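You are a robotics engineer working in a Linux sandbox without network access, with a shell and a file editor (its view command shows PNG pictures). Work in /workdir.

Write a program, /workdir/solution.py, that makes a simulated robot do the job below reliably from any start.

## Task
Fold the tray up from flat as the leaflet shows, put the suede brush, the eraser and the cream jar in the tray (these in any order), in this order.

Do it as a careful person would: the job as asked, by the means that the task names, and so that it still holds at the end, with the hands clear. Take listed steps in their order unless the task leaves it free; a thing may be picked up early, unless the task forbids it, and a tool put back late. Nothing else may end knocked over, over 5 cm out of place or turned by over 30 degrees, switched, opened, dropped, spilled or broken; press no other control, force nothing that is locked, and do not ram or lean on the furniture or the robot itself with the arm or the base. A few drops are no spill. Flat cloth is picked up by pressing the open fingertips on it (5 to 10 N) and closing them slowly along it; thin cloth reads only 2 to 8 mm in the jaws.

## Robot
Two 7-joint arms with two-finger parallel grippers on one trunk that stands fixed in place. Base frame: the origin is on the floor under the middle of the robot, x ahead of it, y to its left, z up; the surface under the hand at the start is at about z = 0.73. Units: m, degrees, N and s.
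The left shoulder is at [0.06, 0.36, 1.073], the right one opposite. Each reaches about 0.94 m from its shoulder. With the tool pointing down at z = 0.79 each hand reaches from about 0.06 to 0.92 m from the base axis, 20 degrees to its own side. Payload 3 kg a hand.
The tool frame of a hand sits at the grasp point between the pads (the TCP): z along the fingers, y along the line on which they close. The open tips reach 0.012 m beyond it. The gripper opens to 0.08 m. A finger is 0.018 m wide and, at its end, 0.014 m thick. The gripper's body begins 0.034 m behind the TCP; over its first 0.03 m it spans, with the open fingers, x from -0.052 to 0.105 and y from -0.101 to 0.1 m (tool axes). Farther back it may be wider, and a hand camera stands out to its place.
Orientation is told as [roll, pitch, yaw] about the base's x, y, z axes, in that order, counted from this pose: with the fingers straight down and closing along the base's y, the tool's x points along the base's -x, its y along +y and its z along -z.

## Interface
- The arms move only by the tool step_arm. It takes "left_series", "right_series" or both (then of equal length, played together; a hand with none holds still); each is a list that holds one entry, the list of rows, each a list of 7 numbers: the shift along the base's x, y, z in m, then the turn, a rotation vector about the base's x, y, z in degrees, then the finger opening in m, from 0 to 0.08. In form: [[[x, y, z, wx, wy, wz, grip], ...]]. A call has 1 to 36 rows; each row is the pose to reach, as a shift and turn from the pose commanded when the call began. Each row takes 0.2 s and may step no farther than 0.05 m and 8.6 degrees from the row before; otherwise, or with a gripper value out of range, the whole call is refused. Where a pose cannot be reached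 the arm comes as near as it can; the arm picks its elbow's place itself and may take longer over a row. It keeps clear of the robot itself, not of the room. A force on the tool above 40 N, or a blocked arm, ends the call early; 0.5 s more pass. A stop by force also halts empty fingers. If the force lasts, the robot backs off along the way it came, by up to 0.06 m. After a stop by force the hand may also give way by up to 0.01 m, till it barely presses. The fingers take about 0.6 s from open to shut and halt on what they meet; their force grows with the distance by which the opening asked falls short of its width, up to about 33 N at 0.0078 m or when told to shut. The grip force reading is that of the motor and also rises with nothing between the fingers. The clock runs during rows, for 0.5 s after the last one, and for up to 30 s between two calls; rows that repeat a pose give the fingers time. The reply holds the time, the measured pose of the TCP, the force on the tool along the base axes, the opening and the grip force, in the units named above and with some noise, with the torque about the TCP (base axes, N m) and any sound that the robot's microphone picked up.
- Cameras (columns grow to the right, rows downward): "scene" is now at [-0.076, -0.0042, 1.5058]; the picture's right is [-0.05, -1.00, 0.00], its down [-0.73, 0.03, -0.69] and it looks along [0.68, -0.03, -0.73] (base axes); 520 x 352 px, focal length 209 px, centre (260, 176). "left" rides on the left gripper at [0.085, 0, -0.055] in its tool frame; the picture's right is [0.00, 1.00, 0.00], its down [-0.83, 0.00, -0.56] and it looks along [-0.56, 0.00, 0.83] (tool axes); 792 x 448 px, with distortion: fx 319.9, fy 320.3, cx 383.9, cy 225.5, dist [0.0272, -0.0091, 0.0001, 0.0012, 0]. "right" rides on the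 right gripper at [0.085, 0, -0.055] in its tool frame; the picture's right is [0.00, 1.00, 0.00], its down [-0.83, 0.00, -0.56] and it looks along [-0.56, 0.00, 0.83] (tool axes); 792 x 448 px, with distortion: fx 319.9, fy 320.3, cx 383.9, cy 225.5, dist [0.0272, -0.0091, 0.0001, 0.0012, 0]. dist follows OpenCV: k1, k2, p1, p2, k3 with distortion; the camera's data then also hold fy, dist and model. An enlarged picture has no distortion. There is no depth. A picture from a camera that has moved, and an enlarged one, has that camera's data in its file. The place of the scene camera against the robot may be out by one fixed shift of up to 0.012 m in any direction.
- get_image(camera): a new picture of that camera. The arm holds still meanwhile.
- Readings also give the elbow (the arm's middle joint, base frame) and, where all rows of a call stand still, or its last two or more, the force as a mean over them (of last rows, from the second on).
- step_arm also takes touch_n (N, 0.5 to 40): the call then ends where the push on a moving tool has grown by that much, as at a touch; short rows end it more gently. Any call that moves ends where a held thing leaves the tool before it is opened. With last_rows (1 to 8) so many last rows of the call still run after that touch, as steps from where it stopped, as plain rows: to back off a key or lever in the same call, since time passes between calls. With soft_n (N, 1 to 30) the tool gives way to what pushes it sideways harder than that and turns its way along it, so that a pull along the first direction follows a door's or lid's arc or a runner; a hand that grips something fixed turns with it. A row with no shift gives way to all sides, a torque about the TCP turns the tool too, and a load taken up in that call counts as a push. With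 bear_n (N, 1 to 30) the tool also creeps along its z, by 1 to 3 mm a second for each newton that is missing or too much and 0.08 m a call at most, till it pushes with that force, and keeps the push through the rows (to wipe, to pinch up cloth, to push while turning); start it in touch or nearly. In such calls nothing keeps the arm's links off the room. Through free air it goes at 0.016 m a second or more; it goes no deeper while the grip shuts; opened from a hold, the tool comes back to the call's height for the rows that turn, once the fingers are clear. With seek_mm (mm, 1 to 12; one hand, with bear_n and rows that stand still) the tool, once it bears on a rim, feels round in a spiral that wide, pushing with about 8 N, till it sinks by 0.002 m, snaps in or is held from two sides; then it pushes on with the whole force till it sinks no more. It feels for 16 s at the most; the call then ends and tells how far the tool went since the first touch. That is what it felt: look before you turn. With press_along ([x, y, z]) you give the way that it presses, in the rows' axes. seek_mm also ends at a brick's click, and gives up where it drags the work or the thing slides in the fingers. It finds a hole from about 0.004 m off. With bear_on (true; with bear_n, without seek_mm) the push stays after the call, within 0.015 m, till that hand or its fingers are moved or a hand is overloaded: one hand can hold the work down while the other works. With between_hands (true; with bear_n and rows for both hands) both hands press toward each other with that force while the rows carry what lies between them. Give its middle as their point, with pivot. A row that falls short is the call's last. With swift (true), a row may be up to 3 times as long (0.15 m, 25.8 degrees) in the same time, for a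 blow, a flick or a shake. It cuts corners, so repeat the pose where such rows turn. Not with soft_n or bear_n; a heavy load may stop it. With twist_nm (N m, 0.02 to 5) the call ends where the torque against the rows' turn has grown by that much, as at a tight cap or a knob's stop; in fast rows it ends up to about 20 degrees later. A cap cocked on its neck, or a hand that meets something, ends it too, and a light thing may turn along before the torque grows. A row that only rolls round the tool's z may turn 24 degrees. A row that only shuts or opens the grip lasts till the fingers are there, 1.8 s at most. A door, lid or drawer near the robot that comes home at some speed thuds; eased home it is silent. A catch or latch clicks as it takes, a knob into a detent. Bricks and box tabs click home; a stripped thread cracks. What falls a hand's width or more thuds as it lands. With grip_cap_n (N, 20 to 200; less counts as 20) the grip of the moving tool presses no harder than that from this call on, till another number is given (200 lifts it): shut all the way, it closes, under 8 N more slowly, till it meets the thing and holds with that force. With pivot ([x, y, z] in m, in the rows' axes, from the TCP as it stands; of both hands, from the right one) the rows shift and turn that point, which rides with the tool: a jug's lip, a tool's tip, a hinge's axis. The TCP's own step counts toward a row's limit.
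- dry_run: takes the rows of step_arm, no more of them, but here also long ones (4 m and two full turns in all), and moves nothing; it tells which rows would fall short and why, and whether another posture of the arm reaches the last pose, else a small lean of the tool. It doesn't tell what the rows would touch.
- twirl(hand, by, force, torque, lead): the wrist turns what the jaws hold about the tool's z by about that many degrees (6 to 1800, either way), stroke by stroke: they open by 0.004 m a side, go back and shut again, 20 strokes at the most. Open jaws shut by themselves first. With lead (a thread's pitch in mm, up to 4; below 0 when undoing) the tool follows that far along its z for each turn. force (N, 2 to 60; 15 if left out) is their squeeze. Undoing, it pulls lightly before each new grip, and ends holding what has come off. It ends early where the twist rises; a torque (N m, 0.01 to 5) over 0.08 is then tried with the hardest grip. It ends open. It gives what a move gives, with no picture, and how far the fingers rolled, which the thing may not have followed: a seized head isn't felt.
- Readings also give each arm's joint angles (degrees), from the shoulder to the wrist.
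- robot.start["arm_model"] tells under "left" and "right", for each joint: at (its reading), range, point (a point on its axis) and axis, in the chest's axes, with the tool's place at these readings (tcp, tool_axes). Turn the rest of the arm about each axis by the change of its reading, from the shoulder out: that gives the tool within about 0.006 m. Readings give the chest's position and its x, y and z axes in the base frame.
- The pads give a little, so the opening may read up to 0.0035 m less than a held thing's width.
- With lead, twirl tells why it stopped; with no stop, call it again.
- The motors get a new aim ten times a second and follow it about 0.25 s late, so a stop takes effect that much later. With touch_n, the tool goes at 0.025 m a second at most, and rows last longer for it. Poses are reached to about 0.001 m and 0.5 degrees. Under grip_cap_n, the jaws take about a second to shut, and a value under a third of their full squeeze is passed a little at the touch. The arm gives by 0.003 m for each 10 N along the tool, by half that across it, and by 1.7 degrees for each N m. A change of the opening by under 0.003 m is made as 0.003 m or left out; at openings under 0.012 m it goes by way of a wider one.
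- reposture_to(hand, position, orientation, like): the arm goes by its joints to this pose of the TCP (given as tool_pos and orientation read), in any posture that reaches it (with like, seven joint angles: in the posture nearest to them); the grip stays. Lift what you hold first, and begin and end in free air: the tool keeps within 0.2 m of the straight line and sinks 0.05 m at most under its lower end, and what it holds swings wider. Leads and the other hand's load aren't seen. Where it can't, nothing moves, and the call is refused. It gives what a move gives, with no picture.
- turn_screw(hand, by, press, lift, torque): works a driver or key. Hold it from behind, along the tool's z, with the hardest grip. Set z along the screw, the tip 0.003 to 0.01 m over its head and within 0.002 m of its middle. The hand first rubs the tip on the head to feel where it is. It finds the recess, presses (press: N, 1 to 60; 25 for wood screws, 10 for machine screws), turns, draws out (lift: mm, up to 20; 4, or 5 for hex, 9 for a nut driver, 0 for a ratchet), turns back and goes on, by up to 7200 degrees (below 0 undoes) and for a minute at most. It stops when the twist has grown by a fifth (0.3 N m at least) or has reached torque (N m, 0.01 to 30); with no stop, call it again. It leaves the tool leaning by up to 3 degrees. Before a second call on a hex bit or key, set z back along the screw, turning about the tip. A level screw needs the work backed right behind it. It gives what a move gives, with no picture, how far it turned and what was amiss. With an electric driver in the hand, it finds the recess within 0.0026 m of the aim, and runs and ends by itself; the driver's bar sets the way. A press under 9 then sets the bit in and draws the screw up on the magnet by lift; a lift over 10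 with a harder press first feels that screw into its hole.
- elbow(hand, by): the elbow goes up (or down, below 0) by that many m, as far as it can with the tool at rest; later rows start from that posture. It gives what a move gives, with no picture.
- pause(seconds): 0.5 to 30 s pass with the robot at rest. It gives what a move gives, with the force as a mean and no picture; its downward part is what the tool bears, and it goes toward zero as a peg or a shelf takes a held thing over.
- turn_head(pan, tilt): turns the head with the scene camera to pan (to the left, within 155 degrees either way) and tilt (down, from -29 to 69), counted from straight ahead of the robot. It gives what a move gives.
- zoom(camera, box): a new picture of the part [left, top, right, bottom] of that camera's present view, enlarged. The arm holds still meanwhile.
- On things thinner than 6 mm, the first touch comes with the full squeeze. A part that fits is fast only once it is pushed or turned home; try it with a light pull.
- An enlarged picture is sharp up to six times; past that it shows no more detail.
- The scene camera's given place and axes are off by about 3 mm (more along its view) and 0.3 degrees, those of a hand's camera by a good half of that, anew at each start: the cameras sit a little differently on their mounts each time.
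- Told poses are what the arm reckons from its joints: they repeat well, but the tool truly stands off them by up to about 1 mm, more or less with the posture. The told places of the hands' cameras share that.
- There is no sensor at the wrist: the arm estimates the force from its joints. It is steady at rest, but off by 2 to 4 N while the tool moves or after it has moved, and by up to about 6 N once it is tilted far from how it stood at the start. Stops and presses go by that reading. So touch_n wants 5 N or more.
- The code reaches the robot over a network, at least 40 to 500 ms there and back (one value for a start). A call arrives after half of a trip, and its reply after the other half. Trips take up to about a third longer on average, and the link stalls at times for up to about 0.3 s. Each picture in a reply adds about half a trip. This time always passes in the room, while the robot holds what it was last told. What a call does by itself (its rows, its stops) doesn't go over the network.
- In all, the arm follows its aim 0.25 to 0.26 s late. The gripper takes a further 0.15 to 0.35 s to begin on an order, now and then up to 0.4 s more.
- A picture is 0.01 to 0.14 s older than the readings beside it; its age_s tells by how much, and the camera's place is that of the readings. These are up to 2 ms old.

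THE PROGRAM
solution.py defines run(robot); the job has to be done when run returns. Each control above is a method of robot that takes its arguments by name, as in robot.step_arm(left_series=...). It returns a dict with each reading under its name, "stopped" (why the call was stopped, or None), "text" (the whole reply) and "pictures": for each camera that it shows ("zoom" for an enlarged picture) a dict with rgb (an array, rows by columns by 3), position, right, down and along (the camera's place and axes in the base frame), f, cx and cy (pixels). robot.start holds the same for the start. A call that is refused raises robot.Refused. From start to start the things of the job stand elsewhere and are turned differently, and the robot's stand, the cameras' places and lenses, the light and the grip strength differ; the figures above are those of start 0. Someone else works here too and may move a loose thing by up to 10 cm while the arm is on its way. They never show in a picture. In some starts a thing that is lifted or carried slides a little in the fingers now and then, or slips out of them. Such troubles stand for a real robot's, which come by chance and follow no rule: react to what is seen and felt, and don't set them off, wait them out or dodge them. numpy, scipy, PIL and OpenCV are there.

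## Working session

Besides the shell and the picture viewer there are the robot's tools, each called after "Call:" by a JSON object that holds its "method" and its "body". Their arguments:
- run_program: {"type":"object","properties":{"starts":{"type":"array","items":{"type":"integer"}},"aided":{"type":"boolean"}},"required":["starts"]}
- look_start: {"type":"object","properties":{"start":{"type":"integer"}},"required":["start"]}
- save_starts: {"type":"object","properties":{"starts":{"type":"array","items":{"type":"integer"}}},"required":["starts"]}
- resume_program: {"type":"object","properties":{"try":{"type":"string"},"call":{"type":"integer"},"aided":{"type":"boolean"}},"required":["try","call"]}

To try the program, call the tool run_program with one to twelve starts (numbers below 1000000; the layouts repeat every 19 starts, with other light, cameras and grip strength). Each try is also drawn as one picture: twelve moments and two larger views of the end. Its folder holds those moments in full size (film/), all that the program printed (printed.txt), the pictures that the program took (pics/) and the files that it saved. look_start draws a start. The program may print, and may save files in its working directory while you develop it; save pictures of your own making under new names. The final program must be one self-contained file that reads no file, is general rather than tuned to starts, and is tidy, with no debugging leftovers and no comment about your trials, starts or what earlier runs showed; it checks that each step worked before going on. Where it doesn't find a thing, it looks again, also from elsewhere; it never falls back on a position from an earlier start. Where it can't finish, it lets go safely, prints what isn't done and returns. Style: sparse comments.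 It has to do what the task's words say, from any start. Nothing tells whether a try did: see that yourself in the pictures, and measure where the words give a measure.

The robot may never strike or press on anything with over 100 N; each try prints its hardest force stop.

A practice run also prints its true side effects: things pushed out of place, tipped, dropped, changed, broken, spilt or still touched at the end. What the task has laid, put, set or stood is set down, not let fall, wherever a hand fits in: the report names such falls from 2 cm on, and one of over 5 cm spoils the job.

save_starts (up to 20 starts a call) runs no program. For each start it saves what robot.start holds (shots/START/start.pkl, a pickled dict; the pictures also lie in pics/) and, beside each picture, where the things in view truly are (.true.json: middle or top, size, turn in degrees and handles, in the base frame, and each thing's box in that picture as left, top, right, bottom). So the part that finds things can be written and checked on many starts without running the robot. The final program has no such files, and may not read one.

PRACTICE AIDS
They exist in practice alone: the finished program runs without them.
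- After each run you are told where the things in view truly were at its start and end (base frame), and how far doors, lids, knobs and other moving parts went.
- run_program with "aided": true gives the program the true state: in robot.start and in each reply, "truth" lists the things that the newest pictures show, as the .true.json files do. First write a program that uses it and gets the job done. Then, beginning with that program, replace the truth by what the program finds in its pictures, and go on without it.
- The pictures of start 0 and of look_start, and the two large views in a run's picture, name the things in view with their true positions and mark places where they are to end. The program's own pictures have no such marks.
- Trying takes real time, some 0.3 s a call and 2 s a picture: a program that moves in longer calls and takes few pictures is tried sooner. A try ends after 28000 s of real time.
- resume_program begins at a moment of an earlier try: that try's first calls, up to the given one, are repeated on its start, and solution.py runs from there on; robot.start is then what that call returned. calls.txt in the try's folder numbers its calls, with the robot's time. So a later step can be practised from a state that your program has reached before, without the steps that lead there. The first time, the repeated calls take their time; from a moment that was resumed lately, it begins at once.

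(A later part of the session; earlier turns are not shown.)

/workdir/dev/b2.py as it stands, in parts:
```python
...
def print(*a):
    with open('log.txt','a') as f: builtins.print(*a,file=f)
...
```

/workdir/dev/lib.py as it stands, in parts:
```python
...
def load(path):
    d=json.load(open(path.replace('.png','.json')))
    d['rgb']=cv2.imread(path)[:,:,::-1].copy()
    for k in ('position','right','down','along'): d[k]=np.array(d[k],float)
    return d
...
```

View /workdir/dev/t.png

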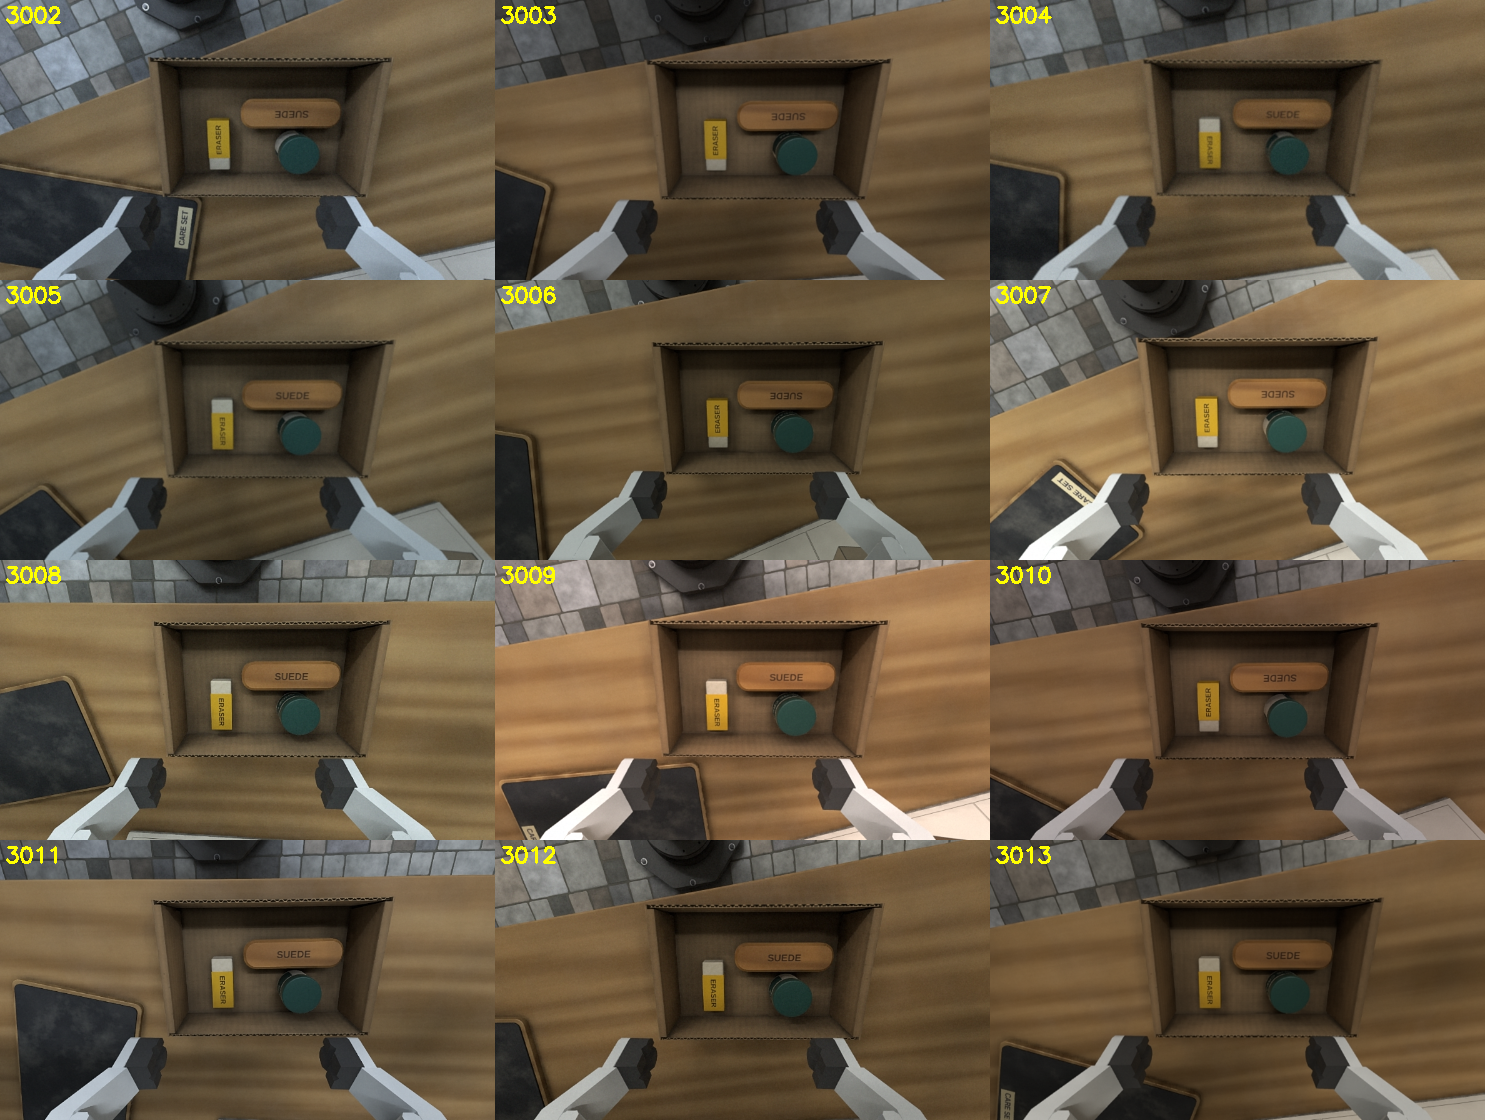

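Call:
{"method": "run_program", "body": {"starts": [3014,3015,3016,3017,3018,3019,3020]}}

```text
start 3014: the program ran to its end; ended at 637 s after 282 calls; force stops 0; side effects: none; picture: runs/063_start3014/film.png
truly, at the start (base frame, m): tray middle [0.606, 0.148, 0.731], turned 77.0 degrees; suede brush middle [0.728, -0.128, 0.755], turned -171.0 degrees; tray inside top [0.602, 0.149, 0.733], turned 77.0 degrees; eraser middle [0.734, -0.208, 0.75], turned 178.0 degrees; cream jar middle [0.741, -0.294, 0.76], turned -175.0 degrees; tray back wall middle [0.508, 0.172, 0.731], turned to 0.0 degrees (shut 90.0, open 0.0); tray front wall middle [0.704, 0.125, 0.731], turned to 0.0 degrees (shut 90.0, open 0.0); small black work board middle [0.734, -0.203, 0.735], turned -175.0 degrees; tray right outer wall middle [0.639, 0.287, 0.731], turned to 0.0 degrees (shut 90.0, open 0.0); tray left outer wall middle [0.573, 0.01, 0.731], turned to 0.0 degrees (shut 90.0, open 0.0); tray right back ear middle [0.542, 0.31, 0.731], turned to 0.0 degrees (shut 90.0, open 0.0); tray right wall top middle [0.646, 0.318, 0.731], turned to 0.0 degrees (shut 90.0, open 0.0); tray right front ear middle [0.735, 0.264, 0.731], turned to 0.0 degrees (shut 90.0, open 0.0); tray left back ear middle [0.476, 0.033, 0.731], turned to 0.0 degrees (shut 90.0, open 0.0); tray left inner wall middle [0.558, -0.053, 0.731], turned to 0.0 degrees (shut 90.0, open 0.0); tray left front ear middle [0.669, -0.013, 0.731], turned to 0.0 degrees (shut 90.0, open 0.0)
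truly, at the end (base frame, m): tray middle [0.532, 0.12, 0.731], turned 90.0 degrees; suede brush middle [0.516, 0.148, 0.748], turned -90.0 degrees; tray inside top [0.528, 0.12, 0.733], turned 90.0 degrees; eraser middle [0.555, 0.066, 0.743], turned -180.0 degrees; cream jar middle [0.563, 0.16, 0.753], turned -175.0 degrees; tray left wall top middle [0.532, 0.009, 0.79], turned to 89.0 degrees (shut 90.0, open 0.0); tray front wall middle [0.603, 0.12, 0.761], turned to 89.4 degrees (shut 90.0, open 0.0); tray left inner wall middle [0.532, 0.013, 0.761], turned to 90.3 degrees (shut 90.0, open 0.0); tray left outer wall middle [0.532, 0.006, 0.761], turned to 89.5 degrees (shut 90.0, open 0.0); tray left front ear middle [0.571, 0.01, 0.76], turned to 89.6 degrees (shut 90.0, open 0.0); tray back wall middle [0.46, 0.12, 0.761], turned to 90.2 degrees (shut 90.0, open 0.0); tray left back ear middle [0.492, 0.01, 0.759], turned to 89.6 degrees (shut 90.0, open 0.0); tray right wall top middle [0.532, 0.23, 0.79], turned to 89.6 degrees (shut 90.0, open 0.0); tray right inner wall middle [0.532, 0.226, 0.761], turned to 89.7 degrees (shut 90.0, open 0.0); tray right front ear middle [0.571, 0.23, 0.76], turned to 89.6 degrees (shut 90.0, open 0.0); tray right outer wall middle [0.532, 0.233, 0.761], turned to 89.5 degrees (shut 90.0, open 0.0)
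truly, parts that move: tray back wall turns from 90 (shut) to 0 (open) degrees: 0 at the start, -0.7 to 158 on the way, 90.2 at the end; tray front wall turns from 90 (shut) to 0 (open) degrees: 0 at the start, 0 to 157.8 on the way, 89.4 at the end; tray right outer wall turns from 90 (shut) to 0 (open) degrees: 0 at the start, -0.7 to 90.4 on the way, 89.5 at the end; tray left outer wall turns from 90 (shut) to 0 (open) degrees: 0 at the start, -1.8 to 90.4 on the way, 89.5 at the end; tray right back ear turns from 90 (shut) to 0 (open) degrees: 0 at the start, -69 to 151.1 on the way, 89.6 at the end; tray right wall top turns from 90 (shut) to 0 (open) degrees: 0 at the start, 0 to 99.5 on the way, 89.6 at the end; tray right front ear turns from 90 (shut) to 0 (open) degrees: 0 at the start, -68.3 to 149.7 on the way, 89.6 at the end; tray left back ear turns from 90 (shut) to 0 (open) degrees: 0 at the start, -69 to 150.3 on the way, 89.6 at the end

start 3015: the program ran to its end; ended at 629 s after 295 calls; force stops 0; side effects: none; picture: runs/063_start3015/film.png
truly, at the start (base frame, m): tray middle [0.579, 0.316, 0.731], turned -98.0 degrees; suede brush middle [0.637, -0.214, 0.755], turned 51.0 degrees; tray inside top [0.583, 0.315, 0.733], turned -98.0 degrees; eraser middle [0.579, -0.159, 0.75], turned 40.0 degrees; cream jar middle [0.515, -0.099, 0.76], turned 47.0 degrees; small black work board middle [0.582, -0.163, 0.735], turned 47.0 degrees; tray front wall middle [0.479, 0.329, 0.731], turned to 0.0 degrees (shut 90.0, open 0.0); tray right front ear middle [0.462, 0.188, 0.731], turned to 0.0 degrees (shut 90.0, open 0.0); tray right outer wall middle [0.56, 0.174, 0.731], turned to 0.0 degrees (shut 90.0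, open 0.0); tray left front ear middle [0.5, 0.47, 0.731], turned to 0.0 degrees (shut 90.0, open 0.0); tray back wall middle [0.679, 0.302, 0.731], turned to 0.0 degrees (shut 90.0, open 0.0); tray left outer wall middle [0.598, 0.457, 0.731], turned to 0.0 degrees (shut 90.0, open 0.0); tray right wall top middle [0.556, 0.142, 0.731], turned to 0.0 degrees (shut 90.0, open 0.0); tray left wall top middle [0.602, 0.489, 0.731], turned to 0.0 degrees (shut 90.0, open 0.0); tray right back ear middle [0.659, 0.162, 0.731], turned to 0.0 degrees (shut 90.0, open 0.0); tray right inner wall middle [0.552, 0.111, 0.731], turned to 0.0 degrees (shut 90.0, open 0.0)
truly, at the end (base frame, m): tray middle [0.482, 0.161, 0.731], turned -100.0 degrees; suede brush middle [0.47, 0.195, 0.748], turned 80.0 degrees; tray inside top [0.486, 0.16, 0.733], turned -100.0 degrees; eraser middle [0.495, 0.104, 0.743], turned -10.0 degrees; cream jar middle [0.519, 0.196, 0.753], turned 7.0 degrees; tray right wall top middle [0.464, 0.052, 0.79], turned to 89.0 degrees (shut 90.0, open 0.0); tray back wall middle [0.553, 0.149, 0.761], turned to 89.4 degrees (shut 90.0, open 0.0); tray right inner wall middle [0.464, 0.056, 0.761], turned to 90.3 degrees (shut 90.0, open 0.0); tray right outer wall middle [0.463, 0.049, 0.761], turned to 89.5 degrees (shut 90.0, open 0.0); tray right back ear middle [0.503, 0.046, 0.76], turned to 89.6 degrees (shut 90.0, open 0.0); tray front wall middle [0.412, 0.173, 0.761], turned to 89.9 degrees (shut 90.0, open 0.0); tray right front ear middle [0.425, 0.059, 0.759], turned to 89.6 degrees (shut 90.0, open 0.0); tray left wall top middle [0.501, 0.27, 0.789], turned to 90.9 degrees (shut 90.0, open 0.0); tray left inner wall middle [0.5, 0.266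, 0.761], turned to 88.3 degrees (shut 90.0, open 0.0); tray left back ear middle [0.54, 0.263, 0.76], turned to 89.6 degrees (shut 90.0, open 0.0); tray left outer wall middle [0.501, 0.273, 0.761], turned to 89.5 degrees (shut 90.0, open 0.0)
truly, parts that move: tray front wall turns from 90 (shut) to 0 (open) degrees: 0 at the start, -0.7 to 158.4 on the way, 89.9 at the end; tray right front ear turns from 90 (shut) to 0 (open) degrees: 0 at the start, -70.2 to 153.1 on the way, 89.6 at the end; tray right outer wall turns from 90 (shut) to 0 (open) degrees: 0 at the start, -2.2 to 90.5 on the way, 89.5 at the end; tray left front ear turns from 90 (shut) to 0 (open) degrees: 0 at the start, -70.2 to 152.2 on the way, 89.6 at the end; tray back wall turns from 90 (shut) to 0 (open) degrees: 0 at the start, 0 to 156.8 on the way, 89.4 at the end; tray left outer wall turns from 90 (shut) to 0 (open) degrees: 0 at the start, 0 to 90.4 on the way, 89.5 at the end; tray right wall top turns from 90 (shut) to 0 (open) degrees: 0 at the start, -0.1 to 99.4 on the way, 89 at the end; tray left wall top turns from 90 (shut) to 0 (open) degrees: 0 at the start, 0 to 99 on the way, 90.9 at the end

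start 3016: the program ran to its end; ended at 619 s after 302 calls; force stops 0; side effects: none; picture: runs/063_start3016/film.png
truly, at the start (base frame, m): tray middle [0.653, 0.08, 0.731], turned -108.0 degrees; suede brush middle [0.643, -0.436, 0.755], turned -7.0 degrees; tray inside top [0.656, 0.078, 0.733], turned -108.0 degrees; eraser middle [0.658, -0.357, 0.75], turned -18.0 degrees; cream jar middle [0.675, -0.272, 0.76], turned -11.0 degrees; tray front wall middle [0.557, 0.111, 0.731], turned to 0.0 degrees (shut 90.0, open 0.0); tray left front ear middle [0.603, 0.246, 0.731], turned to 0.0 degrees (shut 90.0, open 0.0); tray left outer wall middle [0.698, 0.215, 0.731], turned to 0.0 degrees (shut 90.0, open 0.0); tray left wall top middle [0.708, 0.245, 0.731], turned to 0.0 degrees (shut 90.0, open 0.0); tray right front ear middle [0.513, -0.024, 0.731], turned to 0.0 degrees (shut 90.0, open 0.0); tray left inner wall middle [0.718, 0.276, 0.731], turned to 0.0 degrees (shut 90.0, open 0.0); tray right outer wall middle [0.607, -0.056, 0.731], turned to 0.0 degrees (shut 90.0, open 0.0); tray back wall middle [0.748, 0.048, 0.731], turned to 0.0 degrees (shut 90.0, open 0.0); tray left back ear middle [0.792, 0.183, 0.731], turned to 0.0 degrees (shut 90.0, open 0.0); tray right wall top middle [0.597, -0.086, 0.731], turned to 0.0 degrees (shut 90.0, open 0.0); tray right inner wall middle [0.587, -0.117, 0.731], turned to 0.0 degrees (shut 90.0, open 0.0)
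truly, at the end (base frame, m): tray middle [0.631, 0.001, 0.731], turned -110.0 degrees; suede brush middle [0.626, 0.036, 0.748], turned 71.0 degrees; tray inside top [0.635, -0.001, 0.733], turned -110.0 degrees; eraser middle [0.634, -0.058, 0.743], turned -20.0 degrees; cream jar middle [0.673, 0.029, 0.753], turned -46.0 degrees; tray right wall top middle [0.594, -0.103, 0.79], turned to 89.0 degrees (shut 90.0, open 0.0); tray back wall middle [0.699, -0.023, 0.761], turned to 89.4 degrees (shut 90.0, open 0.0); tray right inner wall middle [0.595, -0.1, 0.761], turned to 90.3 degrees (shut 90.0, open 0.0); tray right outer wall middle [0.593, -0.106, 0.761], turned to 89.5 degrees (shut 90.0, open 0.0); tray right back ear middle [0.632, -0.116, 0.76], turned to 89.6 degrees (shut 90.0, open 0.0); tray front wall middle [0.564, 0.025, 0.761], turned to 90.1 degrees (shut 90.0, open 0.0); tray right front ear middle [0.557, -0.09, 0.759], turned to 89.6 degrees (shut 90.0, open 0.0); tray left wall top middle [0.668, 0.105, 0.79], turned to 89.7 degrees (shut 90.0, open 0.0); tray left inner wall middle [0.667, 0.101, 0.761], turned to 89.6 degrees (shut 90.0, open 0.0); tray left back ear middle [0.705, 0.091, 0.76], turned to 89.6 degrees (shut 90.0, open 0.0); tray left outer wall middle [0.669, 0.108, 0.761], turned to 89.5 degrees (shut 90.0, open 0.0)
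truly, parts that move: tray front wall turns from 90 (shut) to 0 (open) degrees: 0 at the start, -0.7 to 157.7 on the way, 90.1 at the end; tray left front ear turns from 90 (shut) to 0 (open) degrees: 0 at the start, -68 to 151 on the way, 89.6 at the end; tray left outer wall turns from 90 (shut) to 0 (open) degrees: 0 at the start, -1.3 to 90.4 on the way, 89.5 at the end; tray left wall top turns from 90 (shut) to 0 (open) degrees: 0 at the start, 0 to 99 on the way, 89.7 at the end; tray right front ear turns from 90 (shut) to 0 (open) degrees: 0 at the start, -68 to 151.9 on the way, 89.6 at the end; tray left inner wall turns from 90 (shut) to 0 (open) degrees: 0 at the start, 0 to 109.5 on the way, 89.6 at the end; tray right outer wall turns from 90 (shut) to 0 (open) degrees: 0 at the start, -1.9 to 90.4 on the way, 89.5 at the end; tray back wall turns from 90 (shut) to 0 (open) degrees: 0 at the start, 0 to 159.2 on the way, 89.4 at the end

start 3017: the program ran to its end; ended at 605 s after 281 calls; force stops 0; side effects: none; picture: runs/063_start3017/film.png
truly, at the start (base frame, m): tray middle [0.606, 0.078, 0.731], turned -79.0 degrees; suede brush middle [0.721, -0.301, 0.755], turned 110.0 degrees; tray inside top [0.61, 0.079, 0.733], turned -79.0 degrees; eraser middle [0.644, -0.323, 0.75], turned 99.0 degrees; cream jar middle [0.561, -0.348, 0.76], turned 106.0 degrees; small black work board middle [0.649, -0.322, 0.735], turned 106.0 degrees; tray front wall middle [0.507, 0.059, 0.731], turned to 0.0 degrees (shut 90.0, open 0.0); tray left front ear middle [0.481, 0.199, 0.731], turned to 0.0 degrees (shut 90.0, open 0.0); tray right front ear middle [0.535, -0.08, 0.731], turned to 0.0 degrees (shut 90.0, open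 0.0); tray right inner wall middle [0.644, -0.125, 0.731], turned to 0.0 degrees (shut 90.0, open 0.0); tray right wall top middle [0.638, -0.094, 0.731], turned to 0.0 degrees (shut 90.0, open 0.0); tray left outer wall middle [0.579, 0.218, 0.731], turned to 0.0 degrees (shut 90.0, open 0.0); tray right outer wall middle [0.632, -0.062, 0.731], turned to 0.0 degrees (shut 90.0, open 0.0); tray left wall top middle [0.573, 0.25, 0.731], turned to 0.0 degrees (shut 90.0, open 0.0); tray left inner wall middle [0.567, 0.281, 0.731], turned to 0.0 degrees (shut 90.0, open 0.0); tray back wall middle [0.705, 0.097, 0.731], turned to 0.0 degrees (shut 90.0, open 0.0)
truly, at the end (base frame, m): tray middle [0.584, 0.06, 0.731], turned -90.0 degrees; suede brush middle [0.568, 0.089, 0.748], turned -91.0 degrees; tray inside top [0.588, 0.06, 0.733], turned -90.0 degrees; eraser middle [0.608, 0.005, 0.743], turned 180.0 degrees; cream jar middle [0.616, 0.1, 0.753], turned 110.0 degrees; tray right wall top middle [0.584, -0.05, 0.79], turned to 88.7 degrees (shut 90.0, open 0.0); tray back wall middle [0.656, 0.06, 0.761], turned to 89.4 degrees (shut 90.0, open 0.0); tray right inner wall middle [0.584, -0.046, 0.761], turned to 90.6 degrees (shut 90.0, open 0.0); tray right outer wall middle [0.584, -0.053, 0.761], turned to 89.5 degrees (shut 90.0, open 0.0); tray right back ear middle [0.623, -0.05, 0.76], turned to 89.6 degrees (shut 90.0, open 0.0); tray front wall middle [0.513, 0.061, 0.761], turned to 90.5 degrees (shut 90.0, open 0.0); tray right front ear middle [0.545, -0.05, 0.759], turned to 89.6 degrees (shut 90.0, open 0.0); tray left wall top middle [0.585, 0.171, 0.79], turned to 89.7 degrees (shut 90.0, open 0.0); tray left inner wall middle [0.585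, 0.167, 0.761], turned to 89.5 degrees (shut 90.0, open 0.0); tray left back ear middle [0.624, 0.17, 0.76], turned to 89.6 degrees (shut 90.0, open 0.0); tray left outer wall middle [0.585, 0.174, 0.761], turned to 89.5 degrees (shut 90.0, open 0.0)
truly, parts that move: tray front wall turns from 90 (shut) to 0 (open) degrees: 0 at the start, -1 to 155.9 on the way, 90.5 at the end; tray left front ear turns from 90 (shut) to 0 (open) degrees: 0 at the start, -62.3 to 150.5 on the way, 89.6 at the end; tray right front ear turns from 90 (shut) to 0 (open) degrees: 0 at the start, -62.3 to 150.5 on the way, 89.6 at the end; tray right inner wall turns from 90 (shut) to 0 (open) degrees: 0 at the start, 0 to 110.3 on the way, 90.6 at the end; tray right wall top turns from 90 (shut) to 0 (open) degrees: 0 at the start, 0 to 98.4 on the way, 88.7 at the end; tray left outer wall turns from 90 (shut) to 0 (open) degrees: 0 at the start, 0 to 90.4 on the way, 89.5 at the end; tray right outer wall turns from 90 (shut) to 0 (open) degrees: 0 at the start, -0.2 to 90.4 on the way, 89.5 at the end; tray left wall top turns from 90 (shut) to 0 (open) degrees: 0 at the start, 0 to 99.4 on the way, 89.7 at the end

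start 3018: the program ran to its end; ended at 601 s after 289 calls; force stops 0; side effects: none; picture: runs/063_start3018/film.png
truly, at the start (base frame, m): tray middle [0.479, 0.228, 0.731], turned -68.0 degrees; suede brush middle [0.558, -0.161, 0.755], turned -110.0 degrees; tray inside top [0.482, 0.229, 0.733], turned -68.0 degrees; eraser middle [0.631, -0.193, 0.75], turned -121.0 degrees; cream jar middle [0.711, -0.228, 0.76], turned -114.0 degrees; tray back wall middle [0.572, 0.265, 0.731], turned to 0.0 degrees (shut 90.0, open 0.0); tray front wall middle [0.385, 0.19, 0.731], turned to 0.0 degrees (shut 90.0, open 0.0); tray right outer wall middle [0.531, 0.095, 0.731], turned to 0.0 degrees (shut 90.0, open 0.0); tray right back ear middle [0.623, 0.132, 0.731], turned to 0.0 degrees (shut 90.0, open 0.0); tray left outer wall middle [0.426, 0.36, 0.731], turned to 0.0 degrees (shut 90.0, open 0.0); tray left back ear middle [0.518, 0.396, 0.731], turned to 0.0 degrees (shut 90.0, open 0.0); tray right wall top middle [0.543, 0.065, 0.731], turned to 0.0 degrees (shut 90.0, open 0.0); tray left wall top middle [0.414, 0.39, 0.731], turned to 0.0 degrees (shut 90.0, open 0.0); tray right front ear middle [0.439, 0.059, 0.731], turned to 0.0 degrees (shut 90.0, open 0.0); tray left front ear middle [0.334, 0.323, 0.731], turned to 0.0 degrees (shut 90.0, open 0.0); tray right inner wall middle [0.555, 0.036, 0.731], turned to 0.0 degrees (shut 90.0, open 0.0)
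truly, at the end (base frame, m): tray middle [0.472, 0.18, 0.731], turned -100.0 degrees; suede brush middle [0.461, 0.212, 0.748], turned -100.0 degrees; tray inside top [0.476, 0.179, 0.733], turned -100.0 degrees; eraser middle [0.487, 0.122, 0.743], turned 170.0 degrees; cream jar middle [0.509, 0.215, 0.753], turned -142.0 degrees; tray right wall top middle [0.453, 0.072, 0.79], turned to 88.7 degrees (shut 90.0, open 0.0); tray back wall middle [0.543, 0.168, 0.761], turned to 89.4 degrees (shut 90.0, open 0.0); tray right inner wall middle [0.454, 0.075, 0.761], turned to 90.5 degrees (shut 90.0, open 0.0); tray right outer wall middle [0.452, 0.068, 0.761], turned to 89.5 degrees (shut 90.0, open 0.0); tray right back ear middle [0.492, 0.065, 0.76], turned to 89.6 degrees (shut 90.0, open 0.0); tray front wall middle [0.402, 0.192, 0.761], turned to 90.4 degrees (shut 90.0, open 0.0); tray right front ear middle [0.415, 0.078, 0.759], turned to 89.6 degrees (shut 90.0, open 0.0); tray left wall top middle [0.491, 0.289, 0.789], turned to 91.3 degrees (shut 90.0, open 0.0); tray left inner wall middle [0.49, 0.285, 0.761], turned to 88.0 degrees (shut 90.0, open 0.0); tray left back ear middle [0.53, 0.282, 0.76], turned to 89.6 degrees (shut 90.0, open 0.0); tray left outer wall middle [0.491, 0.292, 0.761], turned to 89.5 degrees (shut 90.0, open 0.0)
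truly, parts that move: tray back wall turns from 90 (shut) to 0 (open) degrees: 0 at the start, 0 to 154.5 on the way, 89.4 at the end; tray front wall turns from 90 (shut) to 0 (open) degrees: 0 at the start, -0.7 to 157.7 on the way, 90.4 at the end; tray right outer wall turns from 90 (shut) to 0 (open) degrees: 0 at the start, -2.6 to 90.4 on the way, 89.5 at the end; tray right back ear turns from 90 (shut) to 0 (open) degrees: 0 at the start, -57.3 to 152.3 on the way, 89.6 at the end; tray left outer wall turns from 90 (shut) to 0 (open) degrees: 0 at the start, 0 to 90.4 on the way, 89.5 at the end; tray left back ear turns from 90 (shut) to 0 (open) degrees: 0 at the start, -57.3 to 151.1 on the way, 89.6 at the end; tray right wall top turns from 90 (shut) to 0 (open) degrees: 0 at the start, 0 to 99.3 on the way, 88.7 at the end; tray left wall top turns from 90 (shut) to 0 (open) degrees: 0 at the start, 0 to 99.7 on the way, 91.3 at the end

start 3019: the program ran to its end; ended at 658 s after 283 calls; force stops 0; side effects: none; picture: runs/063_start3019/film.png
truly, at the start (base frame, m): tray middle [0.691, 0.164, 0.731], turned -90.0 degrees; suede brush middle [0.709, -0.263, 0.755], turned -113.0 degrees; tray inside top [0.695, 0.164, 0.733], turned -90.0 degrees; eraser middle [0.781, -0.299, 0.75], turned -124.0 degrees; cream jar middle [0.859, -0.337, 0.76], turned -117.0 degrees; tray front wall middle [0.591, 0.164, 0.731], turned to 0.0 degrees (shut 90.0, open 0.0); tray left outer wall middle [0.692, 0.306, 0.731], turned to 0.0 degrees (shut 90.0, open 0.0); tray left front ear middle [0.592, 0.306, 0.731], turned to 0.0 degrees (shut 90.0, open 0.0); tray back wall middle [0.792, 0.164, 0.731], turned to 0.0 degrees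 (shut 90.0, open 0.0); small black work board middle [0.776, -0.296, 0.735], turned -117.0 degrees; tray left wall top middle [0.692, 0.339, 0.731], turned to 0.0 degrees (shut 90.0, open 0.0); tray right outer wall middle [0.691, 0.021, 0.731], turned to 0.0 degrees (shut 90.0, open 0.0); tray right front ear middle [0.592, 0.022, 0.731], turned to 0.0 degrees (shut 90.0, open 0.0); tray left back ear middle [0.791, 0.306, 0.731], turned to 0.0 degrees (shut 90.0, open 0.0); tray left inner wall middle [0.692, 0.37, 0.731], turned to 0.0 degrees (shut 90.0, open 0.0); tray right wall top middle [0.691, -0.011, 0.731], turned to 0.0 degrees (shut 90.0, open 0.0)
truly, at the end (base frame, m): tray middle [0.632, 0.0, 0.731], turned -100.0 degrees; suede brush middle [0.621, 0.032, 0.748], turned -99.0 degrees; tray inside top [0.636, -0.001, 0.733], turned -100.0 degrees; eraser middle [0.647, -0.058, 0.743], turned 171.0 degrees; cream jar middle [0.67, 0.035, 0.753], turned -127.0 degrees; tray right wall top middle [0.613, -0.109, 0.79], turned to 89.0 degrees (shut 90.0, open 0.0); tray back wall middle [0.703, -0.012, 0.761], turned to 89.4 degrees (shut 90.0, open 0.0); tray right inner wall middle [0.614, -0.105, 0.761], turned to 90.3 degrees (shut 90.0, open 0.0); tray right outer wall middle [0.613, -0.112, 0.761], turned to 89.5 degrees (shut 90.0, open 0.0); tray right back ear middle [0.652, -0.115, 0.76], turned to 89.6 degrees (shut 90.0, open 0.0); tray front wall middle [0.561, 0.012, 0.761], turned to 90.2 degrees (shut 90.0, open 0.0); tray right front ear middle [0.575, -0.102, 0.759], turned to 89.6 degrees (shut 90.0, open 0.0); tray left wall top middle [0.65, 0.109, 0.789], turned to 90.5 degrees (shut 90.0, open 0.0); tray left inner wall middle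 [0.65, 0.105, 0.761], turned to 88.8 degrees (shut 90.0, open 0.0); tray left back ear middle [0.689, 0.102, 0.76], turned to 89.6 degrees (shut 90.0, open 0.0); tray left outer wall middle [0.651, 0.112, 0.761], turned to 89.5 degrees (shut 90.0, open 0.0)
truly, parts that move: tray front wall turns from 90 (shut) to 0 (open) degrees: 0 at the start, -0.7 to 158.2 on the way, 90.2 at the end; tray left outer wall turns from 90 (shut) to 0 (open) degrees: 0 at the start, 0 to 90.4 on the way, 89.5 at the end; tray left front ear turns from 90 (shut) to 0 (open) degrees: 0 at the start, -69.8 to 152.7 on the way, 89.6 at the end; tray back wall turns from 90 (shut) to 0 (open) degrees: 0 at the start, 0 to 157.9 on the way, 89.4 at the end; tray left wall top turns from 90 (shut) to 0 (open) degrees: 0 at the start, 0 to 99.5 on the way, 90.5 at the end; tray right outer wall turns from 90 (shut) to 0 (open) degrees: 0 at the start, -1.3 to 90.5 on the way, 89.5 at the end; tray right front ear turns from 90 (shut) to 0 (open) degrees: 0 at the start, -69.8 to 150.4 on the way, 89.6 at the end; tray left back ear turns from 90 (shut) to 0 (open) degrees: 0 at the start, -68.7 to 149.9 on the way, 89.6 at the end

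start 3020: the program ran to its end; ended at 650 s after 313 calls; force stops 0; side effects: none; picture: runs/063_start3020/film.png
truly, at the start (base frame, m): tray middle [0.627, 0.31, 0.731], turned -109.0 degrees; suede brush middle [0.667, -0.118, 0.755], turned -108.0 degrees; tray inside top [0.631, 0.309, 0.733], turned -109.0 degrees; eraser middle [0.741, -0.148, 0.75], turned -119.0 degrees; cream jar middle [0.821, -0.181, 0.76], turned -112.0 degrees; tray right front ear middle [0.487, 0.209, 0.731], turned to 0.0 degrees (shut 90.0, open 0.0); tray right outer wall middle [0.581, 0.176, 0.731], turned to 0.0 degrees (shut 90.0, open 0.0); tray front wall middle [0.532, 0.343, 0.731], turned to 0.0 degrees (shut 90.0, open 0.0); tray right wall top middle [0.57, 0.145, 0.731], turned to 0.0 degrees (shut 90.0, open 0.0); tray right inner wall middle [0.56, 0.115, 0.731], turned to 0.0 degrees (shut 90.0, open 0.0); tray right back ear middle [0.675, 0.144, 0.731], turned to 0.0 degrees (shut 90.0, open 0.0); tray back wall middle [0.722, 0.277, 0.731], turned to 0.0 degrees (shut 90.0, open 0.0); small black work board middle [0.736, -0.146, 0.735], turned -112.0 degrees; tray left front ear middle [0.58, 0.477, 0.731], turned to 0.0 degrees (shut 90.0, open 0.0); tray left outer wall middle [0.674, 0.445, 0.731], turned to 0.0 degrees (shut 90.0, open 0.0); tray leaflet middle [0.89, 0.233, 0.863], turned -92.0 degrees
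truly, at the end (base frame, m): tray middle [0.53, 0.119, 0.731], turned -100.0 degrees; suede brush middle [0.519, 0.152, 0.748], turned -100.0 degrees; tray inside top [0.534, 0.118, 0.733], turned -100.0 degrees; eraser middle [0.544, 0.061, 0.743], turned 170.0 degrees; cream jar middle [0.567, 0.153, 0.753], turned -137.0 degrees; tray right wall top middle [0.511, 0.01, 0.79], turned to 88.4 degrees (shut 90.0, open 0.0); tray back wall middle [0.601, 0.106, 0.761], turned to 89.4 degrees (shut 90.0, open 0.0); tray right inner wall middle [0.511, 0.014, 0.761], turned to 90.9 degrees (shut 90.0, open 0.0); tray right outer wall middle [0.51, 0.007, 0.761], turned to 89.5 degrees (shut 90.0, open 0.0); tray right back ear middle [0.55, 0.004, 0.76], turned to 89.6 degrees (shut 90.0, open 0.0); tray front wall middle [0.46, 0.132, 0.761], turned to 90.1 degrees (shut 90.0, open 0.0); tray right front ear middle [0.472, 0.017, 0.759], turned to 89.6 degrees (shut 90.0, open 0.0); tray left wall top middle [0.55, 0.227, 0.789], turned to 90.7 degrees (shut 90.0, open 0.0); tray left inner wall middle [0.549, 0.224, 0.761], turned to 88.6 degrees (shut 90.0, open 0.0); tray left back ear middle [0.589, 0.22, 0.76], turned to 89.6 degrees (shut 90.0, open 0.0); tray left outer wall middle [0.55, 0.231, 0.761], turned to 89.5 degrees (shut 90.0, open 0.0)
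truly, parts that move: tray right front ear turns from 90 (shut) to 0 (open) degrees: 0 at the start, -69.6 to 149.8 on the way, 89.6 at the end; tray right outer wall turns from 90 (shut) to 0 (open) degrees: 0 at the start, -2.6 to 90.5 on the way, 89.5 at the end; tray front wall turns from 90 (shut) to 0 (open) degrees: 0 at the start, -0.7 to 158.2 on the way, 90.1 at the end; tray right wall top turns from 90 (shut) to 0 (open) degrees: 0 at the start, 0 to 99.7 on the way, 88.4 at the end; tray right inner wall turns from 90 (shut) to 0 (open) degrees: 0 at the start, 0 to 110.3 on the way, 90.9 at the end; tray right back ear turns from 90 (shut) to 0 (open) degrees: 0 at the start, -68.9 to 149.6 on the way, 89.6 at the end; tray back wall turns from 90 (shut) to 0 (open) degrees: 0 at the start, 0 to 157.9 on the way, 89.4 at the end; tray left front ear turns from 90 (shut) to 0 (open) degrees: 0 at the start, -69.6 to 154 on the way, 89.6 at the end
```

```bash
cd /workdir; for d in runs/063_*; do echo -n "[$(cat $d/printed.txt)] "; done; echo; ls runs/063_start3020/pics | tail -4; cat $(ls runs/063_start3020/pics/*.json | tail -1) | head -c 600; echo; cat dev/lib.py | head -20
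cat > dev/u15.py <<'E'
import glob,json,sys,re,numpy as np
for d in sorted(glob.glob('runs/06[23]_*')):
    calls=[l.split() for l in open(d+'/calls.txt')]
    pics=[f for f in sorted(glob.glob(d+'/pics/*.json')) if '/000_' not in f and 'true' not in f]
    ns=[int(c[0]) for c in calls if c[-1]=='get_image']
    assert len(ns)==len(pics)
    P=[json.load(open(f))['position'] for f in pics]
    last_pause=max(int(c[0]) for c in calls if c[-1]=='pause')
    rep=[int(c[0]) for c in calls if c[-1]=='reposture_to' and int(c[0])>last_pause]
    low=[(n,'%.2f'%p[1]) for n,p in zip(ns,P) if n>last_pause and p[2]<0.93]
    print(d[-4:],len(calls),'pauses',sum(c[-1]=='pause' for c in calls),'pics after',sum(n>last_pause for n in ns),'rep',rep,'low',' '.join('%d:%s'%v for v in low))
E
python3 dev/u15.py
```

```text
[] [] [] [] [] [] [] 
350_right.json
350_right.png
358_right.json
358_right.png
{"position": [0.4769, 0.0982, 0.9952], "right": [0.1785, 0.9839, 0.0032], "down": [0.9491, -0.1731, 0.2632], "along": [0.2596, -0.044, -0.9648], "f": 319.9, "cx": 383.9, "cy": 225.5, "fy": 320.3, "dist": [0.0272, -0.0091, 0.0001, 0.0012, 0], "model": "radial", "age_s": 0.027}
import cv2,numpy as np,json
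def load(path):
    d=json.load(open(path.replace('.png','.json')))
    d['rgb']=cv2.imread(path)[:,:,::-1].copy()
    for k in ('position','right','down','along'): d[k]=np.array(d[k],float)
    return d
def project(c,P):
    Q=np.asarray(P,float)-c['position']
    z=Q@c['along']; x=Q@c['right']/z; y=Q@c['down']/z
    if 'dist' in c and c['dist'] is not None:
        k1,k2,p1,p2,k3=c['dist']; r2=x*x+y*y; s=1+k1*r2+k2*r2**2+k3*r2**3
        x,y=x*s+2*p1*x*y+p2*(r2+2*x*x), y*s+p1*(r2+2*y*y)+2*p2*x*y
    return np.stack([c['f']*x+c['cx'],c.get('fy',c['f'])*y+c['cy']],-1)
def ortho(c,cen,yaw,w,h,res,z):
    u=(np.arange(int(w/res))+.5)*res-w/2; v=h/2-(np.arange(int(h/res))+.5)*res
    U,V=np.meshgrid(u,v); a=np.radians(yaw)
    P=np.stack([cen[0]+U*np.cos(a)-V*np.sin(a),cen[1]+U*np.sin(a)+V*np.cos(a),np.full_like(U,z)],-1)
    px=project(c,P).astype(np.float32)
    return cv2.remap(c['rgb'],px[...,0],px[...,1],cv2.INTER_CUBIC)
3002 294 pauses 8 pics after 15 rep [] low 247:-0.10 253:0.11 264:-0.16 270:0.11 281:-0.31 287:0.11
3003 289 pauses 8 pics after 17 rep [] low 242:-0.38 248:0.12 259:-0.41 265:0.12 276:-0.40 282:0.12
3004 304 pauses 8 pics after 20 rep [266] low 238:-0.45 244:0.08 257:-0.41 274:-0.41 280:0.08 291:-0.31 297:0.08
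3005 298 pauses 8 pics after 16 rep [] low 249:-0.25 255:0.23 266:-0.27 272:0.23 285:-0.23 291:0.23
3006 300 pauses 8 pics after 17 rep [] low 253:-0.32 259:0.20 270:-0.34 276:0.20 287:-0.30 293:0.20
3007 287 pauses 8 pics after 15 rep [] low 240:-0.17 246:0.21 257:-0.23 263:0.21 274:-0.30 280:0.21
3008 282 pauses 8 pics after 15 rep [] low 235:-0.35 241:0.12 252:-0.26 258:0.12 269:-0.20 275:0.12
3009 309 pauses 8 pics after 15 rep [] low 262:-0.21 268:0.14 279:-0.12 285:0.14 296:-0.09 302:0.14
3010 300 pauses 8 pics after 15 rep [] low 253:-0.11 259:0.18 270:-0.16 276:0.18 287:-0.29 293:0.18
3011 311 pauses 8 pics after 15 rep [] low 264:-0.26 270:0.12 281:-0.23 287:0.12 298:-0.16 304:0.12
3012 306 pauses 8 pics after 15 rep [] low 259:-0.37 265:0.18 276:-0.36 282:0.18 293:-0.28 299:0.18
3013 305 pauses 8 pics after 14 rep [] low 258:-0.25 264:0.08 275:-0.17 281:0.08 292:-0.17 298:0.08
3014 282 pauses 8 pics after 15 rep [] low 235:-0.14 241:0.12 252:-0.21 258:0.12 269:-0.29 275:0.12
3015 295 pauses 8 pics after 15 rep [] low 248:-0.28 254:0.18 265:-0.20 271:0.18 282:-0.14 288:0.18
3016 302 pauses 8 pics after 15 rep [] low 255:-0.42 261:0.03 272:-0.33 278:0.03 289:-0.29 295:0.03
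3017 281 pauses 8 pics after 15 rep [] low 234:-0.22 240:0.06 251:-0.24 257:0.06 268:-0.34 274:0.06
3018 289 pauses 8 pics after 15 rep [] low 242:-0.24 248:0.20 259:-0.27 265:0.20 276:-0.26 282:0.19
3019 283 pauses 8 pics after 14 rep [] low 236:-0.34 242:0.01 253:-0.37 259:0.01 270:-0.34 276:0.02
3020 313 pauses 8 pics after 15 rep [] low 266:-0.20 272:0.13 283:-0.22 289:0.13 300:-0.20 306:0.13
```

```bash
cd /workdir; cat > dev/u16.py <<'E'
import glob,json,cv2,numpy as np
ims=[]
for s,a,b in ((3004,253,275),(3005,278,292),(3003,228,243),(3006,238,254)):
    d=glob.glob('runs/06[23]_start%d'%s)[0]
    calls=[l.split() for l in open(d+'/calls.txt')]
    pics=[f for f in sorted(glob.glob(d+'/pics/*.png')) if '/000_' not in f]
    ns=[int(c[0]) for c in calls if c[-1]=='get_image']
    row=[]
    for n,f in zip(ns,pics):
        if a<=n<=b:
            im=cv2.resize(cv2.imread(f),(320,181)); cv2.putText(im,'%d #%d'%(s,n),(4,16),0,0.5,(0,255,255),2); row.append(im)
    print(s,len(row)); ims.append(np.hstack((row+[np.zeros_like(row[0])]*6)[:6]))
cv2.imwrite('dev/t.png',np.vstack(ims))
E
python3 dev/u16.py; sed -n 253,276p runs/062_start3004/calls.txt | tr '\n' ';'; echo; sed -n 264,286p runs/062_start3005/calls.txt | tr '\n' ';'
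```

```text
3004 7
3005 5
3003 6
3006 6
253 556.1 s get_image;254 557.6 s step_arm;255 557.7 s get_image;256 560.0 s step_arm;257 560.1 s get_image;258 561.1 s step_arm;259 564.1 s step_arm;260 565.3 s step_arm;261 566.7 s step_arm;262 567.7 s step_arm;263 569.1 s step_arm;264 570.3 s step_arm;265 572.9 s step_arm;266 574.0 s reposture_to;267 577.0 s step_arm;268 577.1 s get_image;269 580.7 s step_arm;270 580.8 s get_image;271 582.4 s step_arm;272 582.5 s get_image;273 584.6 s step_arm;274 584.7 s get_image;275 585.9 s step_arm;276 588.9 s step_arm;
264 581.9 s get_image;265 585.4 s step_arm;266 585.5 s get_image;267 586.8 s step_arm;268 589.9 s step_arm;269 592.1 s step_arm;270 593.8 s step_arm;271 597.4 s step_arm;272 597.6 s get_image;273 599.0 s step_arm;274 603.5 s step_arm;275 604.9 s step_arm;276 606.4 s step_arm;277 607.7 s step_arm;278 609.3 s step_arm;279 609.5 s get_image;280 613.1 s step_arm;281 613.3 s get_image;282 615.1 s step_arm;283 615.3 s get_image;284 617.5 s step_arm;285 617.7 s get_image;286 619.0 s step_arm;
```

View /workdir/dev/t.png

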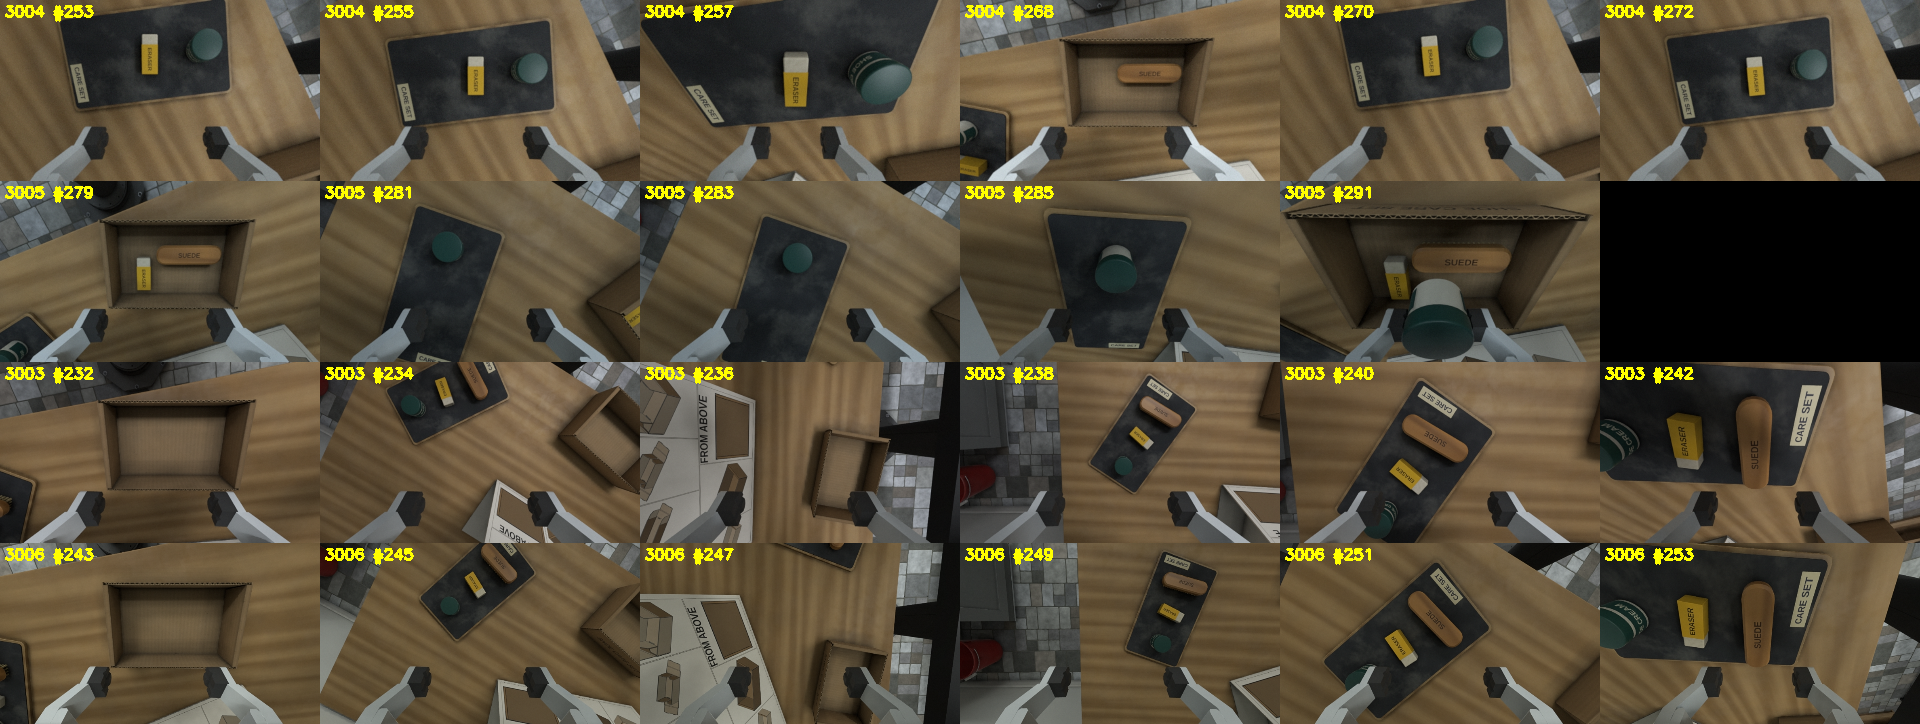

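```bash
cd /workdir; cmp solution.py runs/063_start3020/solution.py && cmp solution.py runs/062_start3002/solution.py && echo "solution.py is the tested file"; grep -nE "open\(|truth|pickle|dev overlay" solution.py; grep -n "print(" solution.py | grep -v footprint
```

```text
solution.py is the tested file
1328:            print('Not done: %s, and filling the tray (%s).' % (', '.join(name for name, *_ in plan[n:]), reason))
1335:            print('Not done: the %s is not in the tray (%s).' % (name, reasons[name]))
```

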